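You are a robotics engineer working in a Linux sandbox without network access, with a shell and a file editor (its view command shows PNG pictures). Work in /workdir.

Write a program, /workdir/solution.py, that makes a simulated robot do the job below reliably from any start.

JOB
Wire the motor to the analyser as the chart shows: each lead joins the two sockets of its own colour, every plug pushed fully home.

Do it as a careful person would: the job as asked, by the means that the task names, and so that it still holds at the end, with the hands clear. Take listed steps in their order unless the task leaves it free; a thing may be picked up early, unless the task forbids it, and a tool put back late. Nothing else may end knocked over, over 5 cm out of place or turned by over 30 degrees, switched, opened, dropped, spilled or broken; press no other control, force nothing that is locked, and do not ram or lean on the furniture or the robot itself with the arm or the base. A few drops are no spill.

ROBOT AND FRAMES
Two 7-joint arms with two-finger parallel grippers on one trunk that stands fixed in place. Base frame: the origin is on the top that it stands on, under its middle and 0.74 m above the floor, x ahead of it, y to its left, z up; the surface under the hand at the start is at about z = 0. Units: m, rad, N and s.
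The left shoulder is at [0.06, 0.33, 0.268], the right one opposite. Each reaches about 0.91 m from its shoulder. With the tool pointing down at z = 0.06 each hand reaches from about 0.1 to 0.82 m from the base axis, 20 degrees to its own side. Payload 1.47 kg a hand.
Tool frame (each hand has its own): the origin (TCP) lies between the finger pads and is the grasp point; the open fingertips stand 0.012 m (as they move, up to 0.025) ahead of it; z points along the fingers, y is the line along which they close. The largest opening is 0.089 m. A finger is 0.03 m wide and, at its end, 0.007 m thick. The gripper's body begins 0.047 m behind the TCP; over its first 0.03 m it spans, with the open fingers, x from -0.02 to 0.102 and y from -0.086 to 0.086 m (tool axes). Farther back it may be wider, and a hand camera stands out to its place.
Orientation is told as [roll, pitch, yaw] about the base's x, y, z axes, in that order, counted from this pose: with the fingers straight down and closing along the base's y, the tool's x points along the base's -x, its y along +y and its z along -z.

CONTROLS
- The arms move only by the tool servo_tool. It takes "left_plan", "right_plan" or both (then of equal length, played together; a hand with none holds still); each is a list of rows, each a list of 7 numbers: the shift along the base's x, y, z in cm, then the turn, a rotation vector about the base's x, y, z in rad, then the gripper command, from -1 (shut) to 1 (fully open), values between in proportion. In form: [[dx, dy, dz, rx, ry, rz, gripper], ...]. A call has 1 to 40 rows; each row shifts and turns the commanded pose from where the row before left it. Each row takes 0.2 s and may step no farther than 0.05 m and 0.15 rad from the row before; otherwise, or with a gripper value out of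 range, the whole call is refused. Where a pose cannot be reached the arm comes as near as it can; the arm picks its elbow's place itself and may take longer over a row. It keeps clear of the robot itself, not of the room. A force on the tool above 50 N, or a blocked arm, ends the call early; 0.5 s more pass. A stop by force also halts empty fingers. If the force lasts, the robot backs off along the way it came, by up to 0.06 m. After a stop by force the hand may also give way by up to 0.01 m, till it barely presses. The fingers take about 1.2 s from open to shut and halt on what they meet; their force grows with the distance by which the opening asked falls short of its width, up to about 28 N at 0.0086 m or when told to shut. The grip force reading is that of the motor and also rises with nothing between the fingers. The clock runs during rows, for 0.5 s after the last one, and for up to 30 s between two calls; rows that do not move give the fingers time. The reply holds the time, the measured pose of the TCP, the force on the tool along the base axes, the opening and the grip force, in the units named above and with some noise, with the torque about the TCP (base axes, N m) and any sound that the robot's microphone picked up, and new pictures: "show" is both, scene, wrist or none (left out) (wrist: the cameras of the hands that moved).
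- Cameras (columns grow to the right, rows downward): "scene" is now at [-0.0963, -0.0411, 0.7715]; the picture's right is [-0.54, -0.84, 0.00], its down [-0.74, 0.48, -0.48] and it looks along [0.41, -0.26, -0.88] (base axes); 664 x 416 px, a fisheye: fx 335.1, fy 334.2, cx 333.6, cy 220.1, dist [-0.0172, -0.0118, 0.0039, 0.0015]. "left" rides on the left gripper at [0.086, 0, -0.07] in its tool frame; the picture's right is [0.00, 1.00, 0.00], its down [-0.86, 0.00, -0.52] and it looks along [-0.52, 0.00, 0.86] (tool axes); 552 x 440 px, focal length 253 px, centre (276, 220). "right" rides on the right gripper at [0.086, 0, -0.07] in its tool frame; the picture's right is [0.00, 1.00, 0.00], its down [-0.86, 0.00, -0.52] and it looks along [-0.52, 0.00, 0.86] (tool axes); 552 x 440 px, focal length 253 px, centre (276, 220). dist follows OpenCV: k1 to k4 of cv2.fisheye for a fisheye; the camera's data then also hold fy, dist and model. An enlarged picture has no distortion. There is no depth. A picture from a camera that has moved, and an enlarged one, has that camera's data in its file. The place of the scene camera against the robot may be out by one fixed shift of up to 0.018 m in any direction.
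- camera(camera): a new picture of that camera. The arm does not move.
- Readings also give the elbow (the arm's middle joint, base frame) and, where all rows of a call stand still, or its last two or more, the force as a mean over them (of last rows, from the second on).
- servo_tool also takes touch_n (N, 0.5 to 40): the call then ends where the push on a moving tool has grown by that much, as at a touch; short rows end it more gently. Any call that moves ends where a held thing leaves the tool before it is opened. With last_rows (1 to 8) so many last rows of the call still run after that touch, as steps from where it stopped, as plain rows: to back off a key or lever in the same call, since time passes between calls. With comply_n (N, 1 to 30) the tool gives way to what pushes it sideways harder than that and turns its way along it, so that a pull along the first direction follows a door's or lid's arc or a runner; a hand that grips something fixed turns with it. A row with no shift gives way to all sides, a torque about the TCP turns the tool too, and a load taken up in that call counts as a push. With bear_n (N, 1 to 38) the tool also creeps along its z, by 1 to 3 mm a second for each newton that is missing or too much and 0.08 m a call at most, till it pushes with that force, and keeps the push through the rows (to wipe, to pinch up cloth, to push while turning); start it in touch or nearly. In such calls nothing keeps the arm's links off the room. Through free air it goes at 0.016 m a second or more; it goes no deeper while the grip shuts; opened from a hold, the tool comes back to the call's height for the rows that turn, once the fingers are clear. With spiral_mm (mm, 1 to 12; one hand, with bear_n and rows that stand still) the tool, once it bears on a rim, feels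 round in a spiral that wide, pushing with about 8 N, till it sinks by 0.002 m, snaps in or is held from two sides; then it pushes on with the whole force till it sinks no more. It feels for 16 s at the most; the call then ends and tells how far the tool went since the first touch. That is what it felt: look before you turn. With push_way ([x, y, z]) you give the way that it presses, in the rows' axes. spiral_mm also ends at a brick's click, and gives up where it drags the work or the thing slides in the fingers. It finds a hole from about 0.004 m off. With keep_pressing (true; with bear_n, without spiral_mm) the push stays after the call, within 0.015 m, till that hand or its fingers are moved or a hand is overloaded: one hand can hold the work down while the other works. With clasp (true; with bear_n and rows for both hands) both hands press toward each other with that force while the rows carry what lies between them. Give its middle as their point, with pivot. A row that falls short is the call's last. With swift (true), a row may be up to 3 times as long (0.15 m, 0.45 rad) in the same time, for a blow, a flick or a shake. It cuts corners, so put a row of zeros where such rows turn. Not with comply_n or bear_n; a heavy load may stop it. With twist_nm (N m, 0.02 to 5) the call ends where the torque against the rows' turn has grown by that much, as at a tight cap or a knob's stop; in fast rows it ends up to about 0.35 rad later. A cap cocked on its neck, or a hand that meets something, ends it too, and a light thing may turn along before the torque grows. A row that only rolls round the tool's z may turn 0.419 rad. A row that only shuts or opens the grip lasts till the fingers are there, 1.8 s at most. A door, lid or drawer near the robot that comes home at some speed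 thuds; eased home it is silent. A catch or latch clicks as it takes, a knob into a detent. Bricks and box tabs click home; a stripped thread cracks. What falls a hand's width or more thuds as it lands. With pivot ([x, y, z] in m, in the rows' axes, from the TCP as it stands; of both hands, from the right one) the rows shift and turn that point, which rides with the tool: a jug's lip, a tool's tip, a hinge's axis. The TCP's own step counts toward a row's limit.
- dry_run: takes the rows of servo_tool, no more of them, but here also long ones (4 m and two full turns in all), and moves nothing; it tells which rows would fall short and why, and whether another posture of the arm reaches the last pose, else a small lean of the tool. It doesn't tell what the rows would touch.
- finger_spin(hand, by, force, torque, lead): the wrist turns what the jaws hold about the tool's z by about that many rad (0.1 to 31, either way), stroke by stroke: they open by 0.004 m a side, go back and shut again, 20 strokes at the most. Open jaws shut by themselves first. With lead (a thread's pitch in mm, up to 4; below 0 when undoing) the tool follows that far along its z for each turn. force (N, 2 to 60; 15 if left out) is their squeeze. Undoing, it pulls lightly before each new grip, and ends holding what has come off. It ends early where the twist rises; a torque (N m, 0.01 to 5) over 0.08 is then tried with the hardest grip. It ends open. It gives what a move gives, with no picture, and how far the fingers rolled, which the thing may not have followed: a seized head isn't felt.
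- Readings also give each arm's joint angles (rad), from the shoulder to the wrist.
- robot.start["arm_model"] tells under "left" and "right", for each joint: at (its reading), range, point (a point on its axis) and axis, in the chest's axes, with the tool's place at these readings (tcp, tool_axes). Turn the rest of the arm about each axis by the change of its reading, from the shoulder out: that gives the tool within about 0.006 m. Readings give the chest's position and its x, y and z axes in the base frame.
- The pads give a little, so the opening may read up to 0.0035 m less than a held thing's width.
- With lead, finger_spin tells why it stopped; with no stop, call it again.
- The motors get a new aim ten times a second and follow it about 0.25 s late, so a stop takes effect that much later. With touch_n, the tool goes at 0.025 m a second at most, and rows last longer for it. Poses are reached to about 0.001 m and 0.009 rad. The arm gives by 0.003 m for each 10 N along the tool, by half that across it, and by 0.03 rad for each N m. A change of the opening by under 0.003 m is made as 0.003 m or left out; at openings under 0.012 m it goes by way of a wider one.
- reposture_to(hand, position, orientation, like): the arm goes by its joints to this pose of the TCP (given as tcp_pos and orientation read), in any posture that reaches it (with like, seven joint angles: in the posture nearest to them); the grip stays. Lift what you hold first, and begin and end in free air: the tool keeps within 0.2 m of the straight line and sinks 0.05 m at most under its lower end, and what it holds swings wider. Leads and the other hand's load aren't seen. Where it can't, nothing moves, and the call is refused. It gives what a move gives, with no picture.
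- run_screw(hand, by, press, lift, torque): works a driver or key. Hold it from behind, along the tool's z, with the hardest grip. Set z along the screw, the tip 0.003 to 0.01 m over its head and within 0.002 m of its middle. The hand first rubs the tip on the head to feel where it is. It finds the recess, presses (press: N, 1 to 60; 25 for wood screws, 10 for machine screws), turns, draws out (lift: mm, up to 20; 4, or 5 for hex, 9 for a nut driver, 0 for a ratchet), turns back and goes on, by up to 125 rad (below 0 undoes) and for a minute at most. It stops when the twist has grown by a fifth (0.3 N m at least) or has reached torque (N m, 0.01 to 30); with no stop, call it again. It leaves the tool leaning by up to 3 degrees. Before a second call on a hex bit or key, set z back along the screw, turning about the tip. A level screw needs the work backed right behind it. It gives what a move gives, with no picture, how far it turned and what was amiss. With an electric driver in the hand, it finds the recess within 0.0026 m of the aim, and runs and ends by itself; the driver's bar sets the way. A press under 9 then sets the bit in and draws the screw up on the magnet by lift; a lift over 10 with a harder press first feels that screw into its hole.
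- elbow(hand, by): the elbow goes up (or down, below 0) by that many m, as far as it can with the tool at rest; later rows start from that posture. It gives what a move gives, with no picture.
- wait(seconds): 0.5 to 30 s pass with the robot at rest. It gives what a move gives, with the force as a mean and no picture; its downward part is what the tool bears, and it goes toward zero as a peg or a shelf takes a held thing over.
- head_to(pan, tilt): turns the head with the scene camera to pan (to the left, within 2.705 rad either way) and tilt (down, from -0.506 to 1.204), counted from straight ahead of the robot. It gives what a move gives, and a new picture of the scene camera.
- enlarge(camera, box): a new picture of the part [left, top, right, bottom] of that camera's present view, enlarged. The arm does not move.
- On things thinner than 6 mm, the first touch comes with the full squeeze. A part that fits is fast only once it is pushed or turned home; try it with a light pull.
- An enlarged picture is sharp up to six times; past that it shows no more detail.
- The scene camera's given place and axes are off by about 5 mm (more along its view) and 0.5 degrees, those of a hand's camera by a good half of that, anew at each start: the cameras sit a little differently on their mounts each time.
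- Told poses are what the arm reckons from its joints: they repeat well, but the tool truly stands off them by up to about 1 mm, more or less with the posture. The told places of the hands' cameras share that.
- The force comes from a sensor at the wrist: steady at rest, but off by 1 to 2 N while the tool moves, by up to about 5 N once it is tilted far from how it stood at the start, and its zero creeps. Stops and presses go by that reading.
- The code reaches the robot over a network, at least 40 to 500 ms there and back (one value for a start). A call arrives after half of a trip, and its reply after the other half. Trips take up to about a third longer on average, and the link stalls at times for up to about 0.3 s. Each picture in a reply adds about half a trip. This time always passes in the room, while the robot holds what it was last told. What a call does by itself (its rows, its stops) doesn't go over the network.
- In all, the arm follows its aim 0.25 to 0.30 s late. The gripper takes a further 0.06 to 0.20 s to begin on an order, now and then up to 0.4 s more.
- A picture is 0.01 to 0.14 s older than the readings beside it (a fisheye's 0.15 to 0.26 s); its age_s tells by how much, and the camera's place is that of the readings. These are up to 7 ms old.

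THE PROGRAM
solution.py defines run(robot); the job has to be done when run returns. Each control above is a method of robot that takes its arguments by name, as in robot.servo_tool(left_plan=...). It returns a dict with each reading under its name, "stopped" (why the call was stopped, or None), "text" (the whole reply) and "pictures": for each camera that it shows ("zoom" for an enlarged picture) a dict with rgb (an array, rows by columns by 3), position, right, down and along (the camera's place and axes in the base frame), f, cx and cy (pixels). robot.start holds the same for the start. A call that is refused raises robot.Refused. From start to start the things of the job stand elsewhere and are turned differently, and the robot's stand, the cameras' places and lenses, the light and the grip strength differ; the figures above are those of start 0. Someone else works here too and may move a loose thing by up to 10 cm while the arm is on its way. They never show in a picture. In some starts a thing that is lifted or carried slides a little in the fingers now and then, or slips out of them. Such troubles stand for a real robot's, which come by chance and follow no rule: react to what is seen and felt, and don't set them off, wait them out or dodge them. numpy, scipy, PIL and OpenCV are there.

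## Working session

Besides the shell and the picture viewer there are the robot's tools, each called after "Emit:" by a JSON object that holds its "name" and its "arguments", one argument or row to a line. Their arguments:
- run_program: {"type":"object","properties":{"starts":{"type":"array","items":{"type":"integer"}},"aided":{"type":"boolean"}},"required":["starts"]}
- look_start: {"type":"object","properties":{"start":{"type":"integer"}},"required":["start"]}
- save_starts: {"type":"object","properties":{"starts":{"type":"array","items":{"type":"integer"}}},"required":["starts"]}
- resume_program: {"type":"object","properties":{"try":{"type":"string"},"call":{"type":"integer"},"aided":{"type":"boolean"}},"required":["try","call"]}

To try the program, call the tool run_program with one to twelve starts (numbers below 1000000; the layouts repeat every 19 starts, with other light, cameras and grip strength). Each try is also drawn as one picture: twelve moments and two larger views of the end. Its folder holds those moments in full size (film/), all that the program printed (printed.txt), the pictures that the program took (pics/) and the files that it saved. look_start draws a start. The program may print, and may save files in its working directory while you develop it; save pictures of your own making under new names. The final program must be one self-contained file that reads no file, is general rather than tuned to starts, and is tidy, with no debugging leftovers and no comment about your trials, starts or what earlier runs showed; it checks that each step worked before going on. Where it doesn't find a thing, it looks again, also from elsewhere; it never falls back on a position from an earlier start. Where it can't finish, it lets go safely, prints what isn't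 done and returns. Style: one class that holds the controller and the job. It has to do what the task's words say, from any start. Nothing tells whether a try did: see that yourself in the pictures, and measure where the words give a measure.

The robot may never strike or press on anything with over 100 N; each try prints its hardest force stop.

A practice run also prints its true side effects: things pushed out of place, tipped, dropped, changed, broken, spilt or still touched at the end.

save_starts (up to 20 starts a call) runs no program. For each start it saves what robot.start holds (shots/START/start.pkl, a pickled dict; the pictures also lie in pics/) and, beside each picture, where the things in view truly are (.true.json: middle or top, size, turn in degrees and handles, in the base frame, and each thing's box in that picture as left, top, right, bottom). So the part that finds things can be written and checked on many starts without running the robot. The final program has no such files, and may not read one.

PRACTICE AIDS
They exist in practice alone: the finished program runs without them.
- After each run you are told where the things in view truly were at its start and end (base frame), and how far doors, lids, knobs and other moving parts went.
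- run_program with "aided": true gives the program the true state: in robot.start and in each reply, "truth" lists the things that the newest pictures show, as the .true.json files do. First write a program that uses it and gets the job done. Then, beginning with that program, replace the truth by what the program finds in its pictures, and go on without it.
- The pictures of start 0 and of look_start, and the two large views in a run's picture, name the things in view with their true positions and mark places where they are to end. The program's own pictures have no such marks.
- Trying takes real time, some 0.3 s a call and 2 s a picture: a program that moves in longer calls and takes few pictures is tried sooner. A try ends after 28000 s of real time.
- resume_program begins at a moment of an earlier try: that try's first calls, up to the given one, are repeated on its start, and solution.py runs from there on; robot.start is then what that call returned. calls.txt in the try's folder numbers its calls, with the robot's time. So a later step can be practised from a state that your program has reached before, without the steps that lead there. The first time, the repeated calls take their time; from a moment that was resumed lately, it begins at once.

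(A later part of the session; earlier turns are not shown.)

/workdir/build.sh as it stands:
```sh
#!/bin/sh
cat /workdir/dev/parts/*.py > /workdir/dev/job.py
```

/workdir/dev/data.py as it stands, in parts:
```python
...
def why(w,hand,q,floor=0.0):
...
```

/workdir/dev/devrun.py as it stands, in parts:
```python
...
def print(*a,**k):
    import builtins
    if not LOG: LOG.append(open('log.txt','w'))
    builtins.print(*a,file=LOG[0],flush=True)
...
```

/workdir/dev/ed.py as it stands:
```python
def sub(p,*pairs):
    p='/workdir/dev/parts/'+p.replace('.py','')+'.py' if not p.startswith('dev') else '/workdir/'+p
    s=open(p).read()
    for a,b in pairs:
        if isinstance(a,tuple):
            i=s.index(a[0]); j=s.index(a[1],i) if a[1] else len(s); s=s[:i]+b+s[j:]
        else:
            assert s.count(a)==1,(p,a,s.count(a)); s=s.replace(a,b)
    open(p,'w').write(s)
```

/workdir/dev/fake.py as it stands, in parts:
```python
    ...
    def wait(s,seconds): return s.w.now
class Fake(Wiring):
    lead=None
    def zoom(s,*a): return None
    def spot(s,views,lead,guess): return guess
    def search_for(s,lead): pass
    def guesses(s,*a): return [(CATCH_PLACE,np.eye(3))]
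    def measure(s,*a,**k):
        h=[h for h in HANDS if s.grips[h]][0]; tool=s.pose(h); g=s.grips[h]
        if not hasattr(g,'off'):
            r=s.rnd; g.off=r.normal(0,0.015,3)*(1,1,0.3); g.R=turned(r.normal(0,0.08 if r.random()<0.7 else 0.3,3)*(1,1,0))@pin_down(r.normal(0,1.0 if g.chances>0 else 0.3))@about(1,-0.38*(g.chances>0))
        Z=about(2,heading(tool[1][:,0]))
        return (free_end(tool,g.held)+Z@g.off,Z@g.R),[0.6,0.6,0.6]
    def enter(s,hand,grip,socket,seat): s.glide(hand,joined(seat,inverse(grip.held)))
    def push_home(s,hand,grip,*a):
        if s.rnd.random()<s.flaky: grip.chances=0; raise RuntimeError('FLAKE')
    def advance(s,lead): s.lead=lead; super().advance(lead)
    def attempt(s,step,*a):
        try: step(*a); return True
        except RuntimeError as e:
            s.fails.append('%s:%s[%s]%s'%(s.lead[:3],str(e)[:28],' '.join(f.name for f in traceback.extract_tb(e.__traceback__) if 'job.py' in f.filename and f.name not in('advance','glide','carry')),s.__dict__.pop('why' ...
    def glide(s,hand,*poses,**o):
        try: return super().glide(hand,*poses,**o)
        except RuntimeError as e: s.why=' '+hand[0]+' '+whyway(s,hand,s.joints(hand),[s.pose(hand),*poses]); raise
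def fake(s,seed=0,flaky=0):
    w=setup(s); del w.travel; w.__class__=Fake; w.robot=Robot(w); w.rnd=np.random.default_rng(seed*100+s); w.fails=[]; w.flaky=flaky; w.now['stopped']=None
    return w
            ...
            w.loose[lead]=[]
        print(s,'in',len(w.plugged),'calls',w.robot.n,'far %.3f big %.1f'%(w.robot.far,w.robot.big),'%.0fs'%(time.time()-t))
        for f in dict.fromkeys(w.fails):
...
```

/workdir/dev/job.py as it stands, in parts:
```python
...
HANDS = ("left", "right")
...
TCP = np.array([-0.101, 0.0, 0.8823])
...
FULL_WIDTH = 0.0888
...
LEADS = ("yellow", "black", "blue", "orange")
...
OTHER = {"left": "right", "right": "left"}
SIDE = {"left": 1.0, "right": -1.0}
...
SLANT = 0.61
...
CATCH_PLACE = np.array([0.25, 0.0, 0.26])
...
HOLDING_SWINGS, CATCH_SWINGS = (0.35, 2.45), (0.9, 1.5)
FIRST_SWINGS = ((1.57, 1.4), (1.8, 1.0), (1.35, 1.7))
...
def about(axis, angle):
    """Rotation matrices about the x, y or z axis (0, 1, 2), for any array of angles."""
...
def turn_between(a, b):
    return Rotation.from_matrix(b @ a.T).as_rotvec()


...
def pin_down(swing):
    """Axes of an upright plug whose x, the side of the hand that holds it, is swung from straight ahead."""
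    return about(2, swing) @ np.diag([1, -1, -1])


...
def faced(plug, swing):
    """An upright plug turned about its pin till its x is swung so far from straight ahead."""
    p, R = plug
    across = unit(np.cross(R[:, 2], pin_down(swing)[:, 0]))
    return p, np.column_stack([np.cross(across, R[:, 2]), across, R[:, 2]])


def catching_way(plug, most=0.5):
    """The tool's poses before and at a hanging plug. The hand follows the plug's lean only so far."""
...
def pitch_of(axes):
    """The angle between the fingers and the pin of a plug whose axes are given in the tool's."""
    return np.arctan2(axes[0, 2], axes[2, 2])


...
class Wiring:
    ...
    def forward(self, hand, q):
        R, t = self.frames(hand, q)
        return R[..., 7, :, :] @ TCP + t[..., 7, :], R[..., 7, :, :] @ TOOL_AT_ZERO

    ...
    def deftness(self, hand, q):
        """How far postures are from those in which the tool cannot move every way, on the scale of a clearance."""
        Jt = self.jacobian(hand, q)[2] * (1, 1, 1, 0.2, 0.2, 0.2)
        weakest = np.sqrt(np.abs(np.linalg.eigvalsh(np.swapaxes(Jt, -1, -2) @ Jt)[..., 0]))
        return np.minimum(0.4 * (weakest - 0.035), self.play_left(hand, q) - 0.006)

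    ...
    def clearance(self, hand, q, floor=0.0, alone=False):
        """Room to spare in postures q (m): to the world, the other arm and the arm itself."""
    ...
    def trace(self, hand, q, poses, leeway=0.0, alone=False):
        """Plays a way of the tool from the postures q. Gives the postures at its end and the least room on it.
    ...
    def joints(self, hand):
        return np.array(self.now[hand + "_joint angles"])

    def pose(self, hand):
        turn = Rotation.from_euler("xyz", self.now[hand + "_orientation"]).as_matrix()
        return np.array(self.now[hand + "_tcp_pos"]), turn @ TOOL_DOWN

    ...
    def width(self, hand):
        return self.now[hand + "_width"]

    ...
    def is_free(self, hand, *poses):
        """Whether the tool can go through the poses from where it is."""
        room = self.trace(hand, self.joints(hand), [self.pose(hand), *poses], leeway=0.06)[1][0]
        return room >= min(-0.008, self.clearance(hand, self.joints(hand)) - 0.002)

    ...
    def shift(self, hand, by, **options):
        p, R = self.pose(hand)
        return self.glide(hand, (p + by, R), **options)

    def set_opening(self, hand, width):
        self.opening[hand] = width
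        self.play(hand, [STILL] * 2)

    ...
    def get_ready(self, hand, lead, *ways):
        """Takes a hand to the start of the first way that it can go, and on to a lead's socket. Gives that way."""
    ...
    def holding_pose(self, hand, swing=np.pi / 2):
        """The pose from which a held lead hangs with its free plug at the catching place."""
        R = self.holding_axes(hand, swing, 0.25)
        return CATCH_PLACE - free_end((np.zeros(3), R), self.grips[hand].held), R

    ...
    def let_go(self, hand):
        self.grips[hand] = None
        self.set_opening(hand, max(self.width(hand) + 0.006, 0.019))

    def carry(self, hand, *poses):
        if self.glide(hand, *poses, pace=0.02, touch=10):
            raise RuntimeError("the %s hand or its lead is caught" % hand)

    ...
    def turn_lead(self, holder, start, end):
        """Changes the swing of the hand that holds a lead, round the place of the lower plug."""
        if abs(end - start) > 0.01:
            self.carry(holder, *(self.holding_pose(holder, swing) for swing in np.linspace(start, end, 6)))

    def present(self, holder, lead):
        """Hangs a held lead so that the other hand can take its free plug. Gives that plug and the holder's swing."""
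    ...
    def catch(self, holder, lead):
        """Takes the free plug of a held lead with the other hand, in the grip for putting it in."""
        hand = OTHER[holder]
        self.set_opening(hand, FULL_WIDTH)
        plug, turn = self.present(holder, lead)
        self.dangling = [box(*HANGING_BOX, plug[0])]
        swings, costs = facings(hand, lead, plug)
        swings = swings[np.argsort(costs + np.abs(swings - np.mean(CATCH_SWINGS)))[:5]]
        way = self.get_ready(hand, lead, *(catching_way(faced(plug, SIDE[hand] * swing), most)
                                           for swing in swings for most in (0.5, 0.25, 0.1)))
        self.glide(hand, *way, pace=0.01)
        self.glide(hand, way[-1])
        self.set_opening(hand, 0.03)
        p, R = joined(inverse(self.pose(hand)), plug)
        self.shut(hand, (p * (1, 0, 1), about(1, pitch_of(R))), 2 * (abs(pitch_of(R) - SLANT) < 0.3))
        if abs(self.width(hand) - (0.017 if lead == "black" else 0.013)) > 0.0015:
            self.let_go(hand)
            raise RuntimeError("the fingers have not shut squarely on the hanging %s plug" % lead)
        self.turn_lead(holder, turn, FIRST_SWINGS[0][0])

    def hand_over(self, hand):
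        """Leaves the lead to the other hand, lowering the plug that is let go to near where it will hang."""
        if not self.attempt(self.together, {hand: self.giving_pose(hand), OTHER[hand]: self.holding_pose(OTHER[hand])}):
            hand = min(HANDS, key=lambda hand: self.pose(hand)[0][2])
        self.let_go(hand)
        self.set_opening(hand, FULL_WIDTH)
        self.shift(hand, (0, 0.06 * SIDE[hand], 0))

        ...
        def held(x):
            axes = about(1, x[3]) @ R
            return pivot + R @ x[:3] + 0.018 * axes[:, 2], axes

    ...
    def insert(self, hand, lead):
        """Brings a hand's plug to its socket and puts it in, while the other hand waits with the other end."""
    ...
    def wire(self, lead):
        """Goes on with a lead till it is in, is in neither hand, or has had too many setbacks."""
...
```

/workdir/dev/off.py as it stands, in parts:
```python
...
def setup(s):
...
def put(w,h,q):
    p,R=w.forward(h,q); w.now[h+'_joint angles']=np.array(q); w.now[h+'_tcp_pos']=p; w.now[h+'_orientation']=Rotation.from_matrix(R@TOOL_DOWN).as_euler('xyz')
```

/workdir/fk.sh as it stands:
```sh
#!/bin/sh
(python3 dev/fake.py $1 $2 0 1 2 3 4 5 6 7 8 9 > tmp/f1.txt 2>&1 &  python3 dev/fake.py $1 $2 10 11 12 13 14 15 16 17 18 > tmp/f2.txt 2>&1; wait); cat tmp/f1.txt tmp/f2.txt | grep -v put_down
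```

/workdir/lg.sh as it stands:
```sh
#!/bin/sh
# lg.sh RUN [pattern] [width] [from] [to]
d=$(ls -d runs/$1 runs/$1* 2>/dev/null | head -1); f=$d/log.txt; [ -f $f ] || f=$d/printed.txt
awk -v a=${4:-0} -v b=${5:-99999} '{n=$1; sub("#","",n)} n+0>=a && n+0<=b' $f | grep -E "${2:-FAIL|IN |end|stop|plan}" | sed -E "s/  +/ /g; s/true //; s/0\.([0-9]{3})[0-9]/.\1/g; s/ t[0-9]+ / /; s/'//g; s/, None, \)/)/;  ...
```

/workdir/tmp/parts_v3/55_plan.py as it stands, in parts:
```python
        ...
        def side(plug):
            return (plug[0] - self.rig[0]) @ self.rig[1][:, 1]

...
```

```bash
cd /workdir; python3 - <<'EOF'
import sys; sys.path.insert(0,'dev')
from ed import sub
sub('58_lead',
("2 * (abs(pitch_of(R) - SLANT) < 0.3))","2)"),
("        self.turn_lead(holder, turn, FIRST_SWINGS[0][0])\n",'''        self.turn_lead(holder, turn, FIRST_SWINGS[0][0])
        if abs(pitch_of(R) - SLANT) > 0.3:
            self.grips[hand].chances = 0
            raise RuntimeError("the %s plug is caught askew" % lead)
'''))
EOF
./build.sh; sed -i 's/python3 dev/timeout 250 python3 dev/g' fk.sh; cat > tmp/t33.py <<'EOF'
import sys,faulthandler; sys.path.insert(0,'/workdir/dev')
faulthandler.dump_traceback_later(25,exit=True)
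from fake import *
w=fake(0,0,0)
adv=Fake.advance
def a(s,lead):
    print(lead,{h:g and (g.chances,round(pitch_of(g.held[1]),2)) for h,g in s.grips.items()},len(s.fails),flush=True); adv(s,lead)
Fake.advance=a
for lead in LEADS:
    for h in HANDS: w.attempt(w.park,h)
    w.wire(lead)
print(w.fails)
EOF
python3 tmp/t33.py 2>&1 | tail -32 | cut -c1-200
```

```text
black {'left': (2, np.float64(0.61)), 'right': None} 4
black {'left': (2, np.float64(0.61)), 'right': (0, np.float64(0.91))} 5
black {'left': (2, np.float64(0.61)), 'right': None} 5
black {'left': (2, np.float64(0.61)), 'right': (0, np.float64(0.91))} 6
black {'left': (2, np.float64(0.61)), 'right': None} 6
black {'left': (2, np.float64(0.61)), 'right': (0, np.float64(0.91))} 7
black {'left': (2, np.float64(0.61)), 'right': None} 7
black {'left': (2, np.float64(0.61)), 'right': (0, np.float64(0.91))} 8
black {'left': (2, np.float64(0.61)), 'right': None} 8
black {'left': (2, np.float64(0.61)), 'right': (0, np.float64(0.91))} 9
black {'left': (2, np.float64(0.61)), 'right': None} 9
black {'left': (2, np.float64(0.61)), 'right': (0, np.float64(0.91))} 10
black {'left': (2, np.float64(0.61)), 'right': None} 10
black {'left': (2, np.float64(0.61)), 'right': (0, np.float64(0.91))} 11
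black {'left': (2, np.float64(0.61)), 'right': None} 11
blue {'left': None, 'right': None} 12
blue {'left': None, 'right': (0, np.float64(1.57))} 12
blue {'left': None, 'right': (0, np.float64(1.57))} 13
blue {'left': None, 'right': (0, np.float64(1.57))} 14
blue {'left': None, 'right': (0, np.float64(1.57))} 15
blue {'left': None, 'right': (0, np.float64(1.57))} 16
blue {'left': (2, np.float64(0.61)), 'right': (0, np.float64(1.57))} 16
blue {'left': (2, np.float64(0.61)), 'right': None} 16
blue {'left': (2, np.float64(0.61)), 'right': (2, np.float64(0.61))} 16
blue {'left': (2, np.float64(0.61)), 'right': None} 16
orange {'left': None, 'right': None} 16
orange {'left': None, 'right': (0, np.float64(1.57))} 16
orange {'left': (2, np.float64(0.61)), 'right': (0, np.float64(1.57))} 16
orange {'left': (2, np.float64(0.61)), 'right': None} 16
orange {'left': (2, np.float64(0.61)), 'right': (2, np.float64(0.61))} 16
orange {'left': (2, np.float64(0.61)), 'right': None} 16
['bla:the black plug is caught ask[catch]', 'bla:the black plug is caught ask[catch]', 'bla:the black plug is caught ask[catch]', 'bla:the black plug is caught ask[catch]', 'bla:the black plug is caug
```

```bash
cd /workdir; python3 - <<'EOF'
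import sys; sys.path.insert(0,'dev')
from ed import sub
sub('16_plugs',
('''    lean = np.arcsin(R[2, 0])
    axes = R @ about(1, np.clip(lean, -most, 0.1) - lean)
''','''    lean, roll = np.arcsin(R[2, :2])
    axes = R @ about(1, -beyond(lean, (-most, 0.1))) @ about(0, beyond(roll, (-most - 0.25, most + 0.25)))
'''),
(("def beyond(","def pitch_of("),""))
sub('10_geometry',("def heading(v):",'''def beyond(values, limits):
    return values - np.clip(values, *limits)


def heading(v):'''))
sub('05_things',
(("# A hand's swing is","# Heights of the TCP"),'''# A hand's swing is the direction of its camera's side, from straight ahead toward its own side. These are the range
# in which it catches with ease, and the swings for holding a lead and for looking at it that are tried in turn.
CATCH_SWINGS = (0.9, 1.5)
FIRST_SWINGS = ((1.57, 1.4), (1.8, 1.0), (1.35, 1.7))

'''))
sub('30_arm',
('''            least[live] = np.minimum(least[live], np.minimum(ease + leeway, self.clearance(hand, after, alone=alone)))
''','''            reach = 0.1 - 50 * np.linalg.norm(self.forward(hand, after)[0] - p, axis=-1)
            least[live] = np.min([least[live], ease + leeway, reach, self.clearance(hand, after, alone=alone)], 0)
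'''),
("        Joints that come near their ends or have to race count as a lack of room, less the leeway.",
 "        Poses out of reach count as a lack of room, and so do, less the leeway, joints that near their ends or race."))
sub('58_lead',
(("    def turn_lead(","    def present("),""),
("            turns = np.clip(turn + beyond(swings, CATCH_SWINGS), *HOLDING_SWINGS)\n",
'''            free = [turn] + [end for end in np.arange(0.3, 2.6, 0.2) if self.is_free(holder, *self.turning(holder, turn, end))]
            turns = np.clip(turn + beyond(swings, CATCH_SWINGS), min(free), max(free))
'''),
("            self.turn_lead(holder, turn, goal)\n","            self.carry(holder, *self.turning(holder, turn, goal))\n"),
(("        self.turn_lead(holder, turn, FIRST","    def hand_over("),'''        self.carry(holder, *self.turning(holder, turn, np.pi / 2))
        if abs(pitch_of(R) - SLANT) > 0.35:
            self.grips[hand].chances = self.grips[holder].chances = 0
            raise RuntimeError("the %s plug is caught askew" % lead)

'''))
sub('55_plan',("    def giving_pose(",'''    def turning(self, hand, start, end):
        """Poses that take a holding hand from one swing to another, round the lower plug."""
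        return [self.holding_pose(hand, swing) for swing in np.linspace(start, end, 1 + int(np.ceil(abs(end - start) / 0.25)))]

    def giving_pose('''))
sub('70_job',
('''        holding = [hand for hand in HANDS if self.grips[hand]]
''','''        holding = sorted((hand for hand in HANDS if self.grips[hand]), key=lambda hand: self.pose(hand)[0][2])
'''),
("self.hand_over(unfit[0])","self.hand_over(unfit[-1])"),
("self.insert(min(holding, key=lambda hand: self.pose(hand)[0][2]), lead)","self.insert(holding[0], lead)"))
EOF
./build.sh; ./fk.sh 0 0 | cut -c1-120
```

```text
0 in 8 calls 340 far 0.298 big 1.7 7s
     1 bla:the arm's way is not free[insert] r chart5:-21@1.0
     1 bla:the arm's way is not free[insert] r chart5:-19@1.0
1 in 6 calls 393 far 0.324 big 1.8 8s
     1 bla:the black plug is caught ask[catch]
     2 bla:the arm's way is not free[insert] r chart6:-28@1.0
     1 bla:the arm's way is not free[catch] l arm:23@0.1
     2 bla:the arm's way is not free[insert together] l q4:-100@0.5
     1 bla:the arm's way is not free[together] r arm:-10@1.0
2 in 8 calls 289 far 0.302 big 1.4 7s
3 in 6 calls 329 far 0.316 big 1.3 9s
     6 bla:the right hand has no postur[catch get_ready]
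4 in 8 calls 283 far 0.302 big 1.3 6s
5 in 6 calls 289 far 0.327 big 1.8 6s
     1 bla:the arm's way is not free[catch] r jump:32@0.2
     2 bla:the arm's way is not free[insert together] r jump:-300@0.5
     1 bla:the arm's way is not free[together] l arm:-25@0.7
     1 bla:the arm's way is not free[hand_over shift] l arm:-1@1.0
     1 bla:the arm's way is not free[catch] r arm:41@0.1
     1 bla:the arm's way is not free[insert together] r jump:-542@0.5
     1 bla:the arm's way is not free[together] r q4:-36@0.3
6 in 4 calls 314 far 0.327 big 1.3 7s
     2 bla:the arm's way is not free[catch] l arm:28@0.1
     2 bla:the arm's way is not free[insert together] l jump:-311@0.5
     1 bla:the arm's way is not free[together] l q4:-35@0.3
     2 bla:the arm's way is not free[insert together] l jump:-291@0.5
     1 bla:the arm's way is not free[together] r arm:-13@1.0
     2 ora:the arm's way is not free[catch] l arm:30@0.0
     4 ora:the hands cannot move on wit[insert together]
     1 ora:the arm's way is not free[together] l jump:33@0.3
     1 ora:the arm's way is not free[together] l jump:-172@0.5
7 in 8 calls 253 far 0.303 big 2.0 6s
8 in 6 calls 381 far 0.313 big 2.2 9s
     1 yel:the arm fell short[together] r q5:-41@1.0
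     4 bla:the arm fell short[insert together] r q5:-21@1.0
     2 bla:the arm fell short[insert together] r q5:-22@1.0
     1 bla:the arm fell short[together] r q6:-15@1.0
9 in 8 calls 281 far 0.308 big 2.1 6s
10 in 8 calls 277 far 0.303 big 1.3 7s
11 in 8 calls 264 far 0.296 big 1.6 7s
12 in 6 calls 303 far 0.312 big 1.5 8s
     1 blu:the arm's way is not free[catch] l jump:0@0.2
     4 blu:the hands cannot move on wit[insert together]
     1 blu:the arm's way is not free[together] l jump:27@0.3
     1 blu:the arm's way is not free[catch] l jump:18@0.2
     1 blu:the arm's way is not free[together] l jump:-130@0.5
13 in 6 calls 337 far 0.299 big 1.7 10s
     6 bla:the right hand has no postur[catch get_ready]
14 in 6 calls 296 far 0.322 big 1.5 7s
     1 bla:the arm's way is not free[catch] l arm:34@0.1
     2 bla:the arm's way is not free[insert together] l jump:-271@0.5
     1 bla:the arm's way is not free[together] l q4:-32@1.0
     1 bla:the arm's way is not free[catch] l jump:34@0.2
     2 bla:the arm's way is not free[insert together] l jump:-230@0.5
     1 bla:the arm's way is not free[together] r arm:-14@1.0
15 in 8 calls 275 far 0.294 big 1.7 7s
16 in 8 calls 268 far 0.307 big 1.4 6s
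17 in 8 calls 279 far 0.303 big 2.0 6s
18 in 8 calls 406 far 0.310 big 1.5 10s
     1 ora:the arm's way is not free[catch] r jump:-35@0.2
     1 ora:the arm's way is not free[together] r jump:-95@0.5
     1 ora:the arm's way is not free[catch] r jump:43@0.2
     1 ora:the arm's way is not free[together] r jump:-43@0.5
     1 ora:the arm's way is not free[catch] r jump:42@0.2
     1 ora:the arm's way is not free[together] r jump:-44@0.5
     1 ora:the arm's way is not free[catch] r jump:53@0.2
     1 ora:the arm's way is not free[together] r jump:-34@0.5
     1 ora:the arm's way is not free[catch] r jump:58@0.2
     1 ora:the arm's way is not free[together] r jump:-27@0.5
```

```bash
cd /workdir; python3 - <<'EOF'
import sys; sys.path.insert(0,'dev')
from ed import sub
sub('58_lead',
('''            free = [turn] + [end for end in np.arange(0.3, 2.6, 0.2) if self.is_free(holder, *self.turning(holder, turn, end))]
            turns = np.clip(turn + beyond(swings, CATCH_SWINGS), min(free), max(free))
''','''            turns = np.clip(turn + beyond(swings, CATCH_SWINGS), *self.turning_range(holder, turn))
'''))
sub('55_plan',("    def giving_pose(",'''    def turning_range(self, hand, start):
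        """The least and the greatest swing that a holding hand can turn to with ease."""
        free = [start]
        for end in np.arange(0.3, 2.6, 0.2):
            q, room = self.trace(hand, self.joints(hand), self.turning(hand, start, end), alone=True)
            free += [end] * bool(min(room, self.deftness(hand, q)) > 0)
        return min(free), max(free)

    def giving_pose('''))
sub('dev/fake.py',("    def enter(s","    def turning_range(s,*a): r=super().turning_range(*a); RANGES.append(r); return r\n    def enter(s"),
("class Fake(","RANGES=[]\nclass Fake("),
("'%.0fs'%(time.time()-t))","'%.0fs'%(time.time()-t),np.round(np.percentile(RANGES,[0,50,100],axis=0).T,1).tolist()); RANGES.clear()"))
EOF
./build.sh; ./fk.sh 0 0 | cut -c1-120
```

```text
0 in 8 calls 340 far 0.298 big 1.7 7s [[0.7, 0.7, 1.1], [1.7, 2.3, 2.5]]
     1 bla:the arm's way is not free[insert] r chart5:-23@1.0
     1 bla:the arm's way is not free[insert] r chart5:-21@1.0
1 in 6 calls 454 far 0.298 big 1.1 9s [[0.3, 0.7, 1.1], [1.9, 2.3, 2.5]]
     1 bla:the black plug is caught ask[catch]
     2 bla:the arm's way is not free[insert] r chart6:-28@1.0
     2 bla:the arm's way is not free[insert] r chart6:-18@1.0
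     1 bla:the right hand has no postur[catch get_ready]
2 in 8 calls 281 far 0.302 big 1.4 6s [[0.7, 0.8, 1.3], [1.9, 2.3, 2.5]]
3 in 8 calls 287 far 0.307 big 1.5 6s [[0.5, 0.9, 1.3], [1.9, 2.1, 2.3]]
4 in 8 calls 283 far 0.302 big 1.3 6s [[0.5, 0.8, 1.1], [2.1, 2.1, 2.5]]
5 in 8 calls 265 far 0.300 big 1.5 6s [[0.5, 0.7, 1.3], [1.9, 2.1, 2.5]]
6 in 6 calls 333 far 0.303 big 1.7 8s [[0.7, 0.7, 1.1], [1.9, 2.3, 2.5]]
     6 bla:the arm's way is not free[insert together] r arm:-31@0.3
     1 bla:the arm's way is not free[together] l arm:-15@1.0
7 in 8 calls 253 far 0.303 big 2.0 6s [[0.5, 0.8, 1.3], [1.7, 2.2, 2.5]]
8 in 6 calls 382 far 0.313 big 1.8 9s [[0.7, 0.7, 1.1], [1.7, 2.3, 2.5]]
     1 yel:the arm fell short[together] r q5:-41@1.0
     6 bla:the arm fell short[insert together] r q5:-23@1.0
     1 bla:the arm fell short[together] r q6:-40@1.0
9 in 8 calls 282 far 0.308 big 2.1 6s [[0.5, 0.9, 1.3], [1.7, 2.1, 2.3]]
10 in 8 calls 277 far 0.303 big 1.3 6s [[0.5, 0.7, 1.1], [1.9, 2.3, 2.5]]
11 in 8 calls 264 far 0.296 big 1.6 6s [[0.7, 0.7, 1.1], [1.7, 2.3, 2.5]]
12 in 8 calls 281 far 0.301 big 1.5 7s [[0.5, 0.7, 1.3], [1.9, 2.3, 2.5]]
13 in 8 calls 351 far 0.303 big 1.7 7s [[0.5, 0.7, 1.1], [1.9, 2.3, 2.5]]
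     2 bla:the arm's way is not free[insert] r chart6:-14@1.0
14 in 8 calls 287 far 0.301 big 1.5 7s [[0.7, 0.9, 1.1], [1.7, 2.3, 2.5]]
15 in 8 calls 275 far 0.294 big 1.7 7s [[0.7, 0.7, 1.1], [1.6, 2.1, 2.5]]
16 in 8 calls 268 far 0.307 big 1.4 6s [[0.5, 0.6, 1.3], [1.9, 2.1, 2.5]]
17 in 6 calls 344 far 0.301 big 1.7 8s [[0.5, 0.7, 1.3], [1.9, 2.3, 2.5]]
     6 bla:the arm's way is not free[insert together] r arm:-12@0.5
18 in 8 calls 284 far 0.309 big 1.5 7s [[0.5, 0.7, 1.1], [1.9, 2.3, 2.5]]
```

```bash
cd /workdir; python3 - <<'EOF'
import sys; sys.path.insert(0,'dev')
from ed import sub
sub('58_lead',
(("        way = self.get_ready(hand, lead, *(catching_way","        self.set_opening(hand, 0.03)"),'''        easy = catching_way((CATCH_PLACE, pin_down(SIDE[hand] * 1.3)))[1]
        before, tool, _ = self.get_ready(hand, lead, *([*catching_way(faced(plug, SIDE[hand] * swing), most), easy]
                                                       for swing in swings for most in (0.5, 0.25, 0.1)))
        self.glide(hand, before, tool, pace=0.01)
        self.glide(hand, tool)
'''),
("        self.carry(holder, *self.turning(holder, turn, np.pi / 2))\n","        self.carry(hand, easy)\n        self.carry(holder, *self.turning(holder, turn, np.pi / 2))\n"))
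sub('dev/fake.py',("    def enter(s","    def let_go(s,hand):\n        super().let_go(hand); g=s.grips[OTHER[hand]]\n        if g: g.__dict__.pop('off',0)\n    def enter(s"),
(",np.round(np.percentile(RANGES,[0,50,100],axis=0).T,1).tolist()); RANGES.clear()",")"))
EOF
./build.sh; for k in 0 1 2; do ./fk.sh $k 0 | cut -c1-120 | grep -v "in 8"; echo; done
```

```text
     1 bla:the arm's way is not free[insert] r chart5:-23@1.0
     1 bla:the arm's way is not free[insert] r chart5:-21@1.0
1 in 6 calls 463 far 0.297 big 1.1 9s
     1 bla:the black plug is caught ask[catch]
     2 bla:the arm's way is not free[insert] r chart6:-28@1.0
     2 bla:the arm's way is not free[insert] r chart6:-18@1.0
     1 bla:the right hand has no postur[catch get_ready]
     1 yel:the arm fell short[together] r q6:-29@1.0
     2 bla:the arm's way is not free[insert] r chart6:-14@1.0

     1 bla:the left hand has no posture[catch get_ready]
     1 yel:no free way for the arm[catch get_ready travel]
     1 bla:the black plug is caught ask[catch]

     2 bla:the arm's way is not free[insert] r chart6:-25@1.0
     1 bla:the black plug is caught ask[catch]
     1 bla:the arm fell short[together] r q3:-11@1.0
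     2 bla:the arm's way is not free[insert] r chart6:-15@1.0
8 in 6 calls 319 far 0.299 big 1.2 9s
     6 bla:the right hand has no postur[catch get_ready]
     2 bla:the arm's way is not free[insert] r chart5:-31@1.0
     1 bla:the arm's way is not free[insert] r chart5:-26@1.0
     1 bla:the arm's way is not free[insert] r chart5:-25@1.0
     2 bla:the arm's way is not free[insert] l chart6:-12@1.0
```

```bash
cd /workdir; python3 - <<'EOF'
import sys; sys.path.insert(0,'dev')
from ed import sub
sub('58_lead',
(("        swings = swings[np.argsort(costs","        easy = "),'''        swings = swings[np.argsort(costs + np.abs(swings - np.mean(CATCH_SWINGS)))]
        swings = [*swings[:5], np.clip(swings[0], 0.85, 1.7)]
'''),
(("        if abs(self.width(hand) - (0.017","        self.carry(holder, *self.turning(holder, turn, np.pi"),'''        self.carry(hand, easy)
        if abs(self.width(hand) - (0.017 if lead == "black" else 0.013)) > 0.0013:
            self.let_go(hand)
            self.set_opening(hand, FULL_WIDTH)
            self.shift(hand, (0, 0.1 * SIDE[hand], 0))
            raise RuntimeError("the fingers have not shut squarely on the hanging %s plug" % lead)
'''))
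EOF
./build.sh; for k in 2; do ./fk.sh $k 0 | cut -c1-120 | grep -v "in 8"; echo; done; cat > solution.py <<'EOF'
import sys; sys.path.insert(0,'/workdir/dev'); import devrun
def run(robot): devrun.go(robot,resume=('037_start41',579),lead='orange',setbacks=3)
EOF
```

```text
     2 bla:the arm's way is not free[insert] r chart6:-25@1.0
     1 bla:the black plug is caught ask[catch]
     1 bla:the arm fell short[together] r q3:-11@1.0
     2 bla:the arm's way is not free[insert] r chart6:-15@1.0
     2 bla:the arm's way is not free[insert together] l wall4:-13@1.0
     2 bla:the arm's way is not free[insert] r chart5:-31@1.0
     1 bla:the arm's way is not free[insert] r chart5:-26@1.0
     1 bla:the arm's way is not free[insert] r chart5:-25@1.0
     2 bla:the arm's way is not free[insert] l chart6:-12@1.0
```

Emit:
{"name": "resume_program", "arguments": {
  "try": "037_start41",
  "call": 579,
  "aided": true
}}

```text
start 41: the program ran to its end; ended at 1299 s after 116 calls; force stops 0; side effects: c lead is still touched; c lead is still touched; picture: runs/040_start41/film.png
truly, at the start (base frame, m): blue phase lead middle [0.409, -0.269, 0.003]; blue phase plug middle [0.317, -0.213, 0.006], turned 69.0 degrees; blue phase plug middle [0.302, -0.252, 0.006], turned 69.0 degrees; yellow phase lead middle [0.446, 0.405, 0.003]; yellow phase plug middle [0.338, 0.412, 0.006], turned 98.0 degrees; yellow phase plug middle [0.343, 0.37, 0.006], turned 98.0 degrees; orange phase lead middle [0.383, 0.21, 0.02]; orange phase plug middle [0.346, 0.253, 0.006], turned 56.0 degrees; orange phase plug middle [0.323, 0.218, 0.006], turned 56.0 degrees; sensor lead middle [0.36, -0.365, 0.003]; sensor plug middle [0.275, -0.301, 0.006], turned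 64.0 degrees; sensor plug middle [0.257, -0.339, 0.006], turned 64.0 degrees; wiring chart middle [0.531, 0.077, 0.133], turned -88.0 degrees; motor test rig middle [0.25, 0.013, 0.027], turned -91.0 degrees
truly, at the end (base frame, m): blue phase lead middle [0.229, 0.043, 0.08]; blue phase plug middle [0.216, 0.138, 0.055], turned -62.0 degrees; blue phase plug middle [0.214, -0.05, 0.055], turned -88.0 degrees; yellow phase lead middle [0.219, 0.02, 0.068]; yellow phase plug middle [0.215, 0.108, 0.055], turned -83.0 degrees; yellow phase plug middle [0.213, -0.08, 0.055], turned -124.0 degrees; orange phase lead middle [0.251, -0.001, 0.548]; orange phase plug middle [0.249, 0.048, 0.581], turned 0.0 degrees; orange phase plug middle [0.238, 0.001, 0.41], turned 80.0 degrees; sensor lead middle [0.151, 0.025, 0.102]; sensor plug middle [0.214, -0.018, 0.058], turned -92.0 degrees; sensor plug middle [0.215, 0.046, 0.058], turned -90.0 degrees
```

```bash
cd /workdir; cat > l.sh <<'EOF'
#!/bin/sh
for d in runs/$1*; do echo $d; ./lg.sh $(basename $d) "${2:-FAIL|IN |end|stop|blocked|CAUGHT|UNPL|hanging|refus|pop|PICK|touch|TIPP}" ${3:-150}; done
EOF
chmod +x l.sh; ./l.sh 040
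```

```text
runs/040_start41
#591 hanging NONE []
#599 hanging NONE []
 #600 refused reposture_to it found no way there; nothing moved {hand: left, position: [0.3, 0.08, 0.62], orientation: [-0.0, 1.3, 1.572], like: [2.13
#600 FAIL Ref it found no way there; nothing moved [travel]
 #601 refused reposture_to it found no way there; nothing moved {hand: left, position: [0.46, 0.154, 0.445], orientation: [0.329, 0.093, 2.773], like:
#601 FAIL Ref it found no way there; nothing moved [travel]
 #602 refused reposture_to it found no way there; nothing moved {hand: left, position: [0.3, 0.08, 0.62], orientation: [-0.0, 1.3, 1.242], like: [1.93
#602 FAIL Ref it found no way there; nothing moved [travel]
#603 TIPPED left [ .003 -.248 -.968]
#604 FAIL the orange plug is not seen hanging at the catching place [advance, catch, present]
#617 hanging NONE []
#625 hanging NONE []
 #626 refused reposture_to it found no way there; nothing moved {hand: left, position: [0.3, 0.08, 0.62], orientation: [-0.0, 1.3, 1.572], like: [2.13
#626 FAIL Ref it found no way there; nothing moved [travel]
 #627 refused reposture_to it found no way there; nothing moved {hand: left, position: [0.511, 0.238, 0.446], orientation: [0.254, 0.106, 3.015], like
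#627 FAIL Ref it found no way there; nothing moved [travel]
 #628 refused reposture_to it found no way there; nothing moved {hand: left, position: [0.3, 0.08, 0.62], orientation: [-0.0, 1.3, 1.242], like: [1.93
#628 FAIL Ref it found no way there; nothing moved [travel]
#629 TIPPED left [ .059 -.239 -.969]
#630 FAIL the orange plug is not seen hanging at the catching place [advance, catch, present]
#643 hanging NONE [0.03 0.24 0. ]
#651 hanging NONE [0.11 0.13 0. ]
 #652 refused reposture_to it found no way there; nothing moved {hand: left, position: [0.3, 0.08, 0.62], orientation: [-0.0, 1.3, 1.572], like: [2.13
#652 FAIL Ref it found no way there; nothing moved [travel]
 #653 refused reposture_to it found no way there; nothing moved {hand: left, position: [0.431, 0.136, 0.507], orientation: [0.574, 0.283, 2.582], like
#653 FAIL Ref it found no way there; nothing moved [travel]
 #654 refused reposture_to it found no way there; nothing moved {hand: left, position: [0.3, 0.08, 0.62], orientation: [-0.0, 1.3, 1.242], like: [1.93
#654 FAIL Ref it found no way there; nothing moved [travel]
#655 TIPPED left [-.056 -.241 -.968]
#656 FAIL the orange plug is not seen hanging at the catching place [advance, catch, present]
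#669 hanging NONE []
#677 hanging NONE []
 #678 refused reposture_to it found no way there; nothing moved {hand: left, position: [0.3, 0.08, 0.62], orientation: [-0.0, 1.3, 1.572], like: [2.13
#678 FAIL Ref it found no way there; nothing moved [travel]
 #679 refused reposture_to it found no way there; nothing moved {hand: left, position: [0.441, 0.083, 0.518], orientation: [0.549, -0.707, -2.739], li
#679 FAIL Ref it found no way there; nothing moved [travel]
 #680 refused reposture_to it found no way there; nothing moved {hand: left, position: [0.3, 0.08, 0.62], orientation: [-0.0, 1.3, 1.242], like: [1.93
#680 FAIL Ref it found no way there; nothing moved [travel]
#681 TIPPED left [-.002 -.248 -.968]
#682 FAIL the orange plug is not seen hanging at the catching place [advance, catch, present]
#683 end 6 {yellow: 0, black: 0, blue: 0, orange: 4}
```

```bash
cd /workdir; cat > tmp/t34.py <<'EOF'
import sys,re,ast; sys.path.insert(0,'/workdir/dev')
from off import *
w=setup(3); seen=set()
for f in sorted(glob.glob('runs/*/log.txt')):
    for l in open(f):
        if 'refused reposture' not in l or "{'hand'" not in l: continue
        a=ast.literal_eval(l[l.index('{'):l.index('}')+1]); J=ast.literal_eval(l[l.index('}')+1:].strip()); h=a['hand']; q0=np.array(J[h=='right']); q=np.array(a['like'])
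        key=tuple(q.round(1))
        if key in seen: continue
        seen.add(key)
        for hh,j in zip(HANDS,J): put(w,hh,np.array(j))
        t=np.linspace(0,1,21)[:,None]; Q=q0+t*(q-q0); P,R=w.forward(h,Q)
        bow=np.linalg.norm(P-P[0]-t*(P[-1]-P[0]),axis=1).max(); sag=min(P[0,2],P[-1,2])-P[:,2].min()
        ws=min((why(w,h,x) for x in Q),key=lambda c:c[1])
        print(f[5:8],h[0],q0.round(1),q.round(1),'bow%.2f sag%.2f'%(bow,sag),'z',R[0][:,2].round(1),R[-1][:,2].round(1),'turn%.1f'%np.linalg.norm(turn_between(R[0],R[-1])),ws[0],'%.0f'%(ws[1]*1000))
EOF
python3 tmp/t34.py | sed 's/  */ /g; s/\[ /[/g'
```

```text
035 l [0.5 -0.5 0. 1.7 0.5 1.7 2.2] [-0.4 -1. 0.5 1.8 0.7 1.8 2.8] bow0.05 sag0.00 z [-0. -0.5 -0.9] [0.4 -0.3 -0.9] turn1.0 wall4 21
035 r [0.8 -0.2 -0.4 1.8 0.5 1.7 1.4] [0.7 -1.6 -0.1 2.3 -0.9 0.4 0.2] bow0.13 sag0.00 z [-0.3 0.5 -0.8] [0.8 0.3 0.5] turn3.0 q2 53
038 r [0.9 -0.8 -0.9 2.2 -1. 0.4 0.9] [1.4 -1.7 -1.4 2.7 -2.3 -0.7 1.1] bow0.08 sag0.00 z [0.9 0. -0.4] [0. 0.9 0.5] turn1.8 q2 50
038 r [0.9 -0.8 -0.9 2.2 -1. 0.4 0.9] [1. -1.9 -1.3 3. -2.3 -0.4 1.1] bow0.08 sag0.00 z [0.9 0. -0.4] [0.2 0.8 0.5] turn1.5 q4 12
038 r [1.4 -1.3 -1.1 2.2 -0.3 0.8 -0.3] [2.1 -1.8 -1.3 2.1 0.5 1.2 -1.4] bow0.03 sag0.00 z [0.4 0.9 -0.4] [-0.6 0.6 0.5] turn1.5 q2 34
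040 l [2.2 0.6 -2.5 1.1 1. 2.4 1.9] [2.1 0.9 -2.8 2.1 1.8 2.3 -1.4] bow0.03 sag0.01 z [0. -0.2 -1. ] [0. -1. -0.3] turn3.1 q3 38
040 l [2.2 0.6 -2.5 1.1 1. 2.4 1.9] [0.8 -0.2 -0.5 1.6 0.3 1.6 -0.1] bow0.13 sag0.02 z [0. -0.2 -1. ] [-0. -0.3 -0.9] turn2.0 wall4 37
040 l [2.2 0.6 -2.5 1.1 1. 2.4 1.9] [1.9 0.7 -2.5 1.9 1.9 2.5 -1.5] bow0.03 sag0.01 z [0. -0.2 -1. ] [-0.3 -0.9 -0.3] turn2.9 post4 60
040 l [2.2 0.7 -2.5 1.2 1. 2.4 2.1] [1.2 -0.2 -1. 1.6 0.1 1.6 0.1] bow0.10 sag0.02 z [0.1 -0.2 -1. ] [0.1 -0.3 -1. ] turn1.9 wall4 14
040 l [2. 0.6 -2.4 1. 1. 2.4 1.8] [1. -0.3 -0.7 1.6 0.5 1.6 -0.3] bow0.11 sag0.02 z [-0.1 -0.2 -1. ] [-0.1 -0.6 -0.8] turn2.0 wall4 9
040 l [2.2 0.6 -2.5 1.1 1. 2.4 1.9] [1.4 0.1 -1.5 1.4 1. 2. 0.9] bow0.04 sag0.00 z [-0. -0.2 -1. ] [-0.3 -0.7 -0.6] turn1.1 post4 60
```

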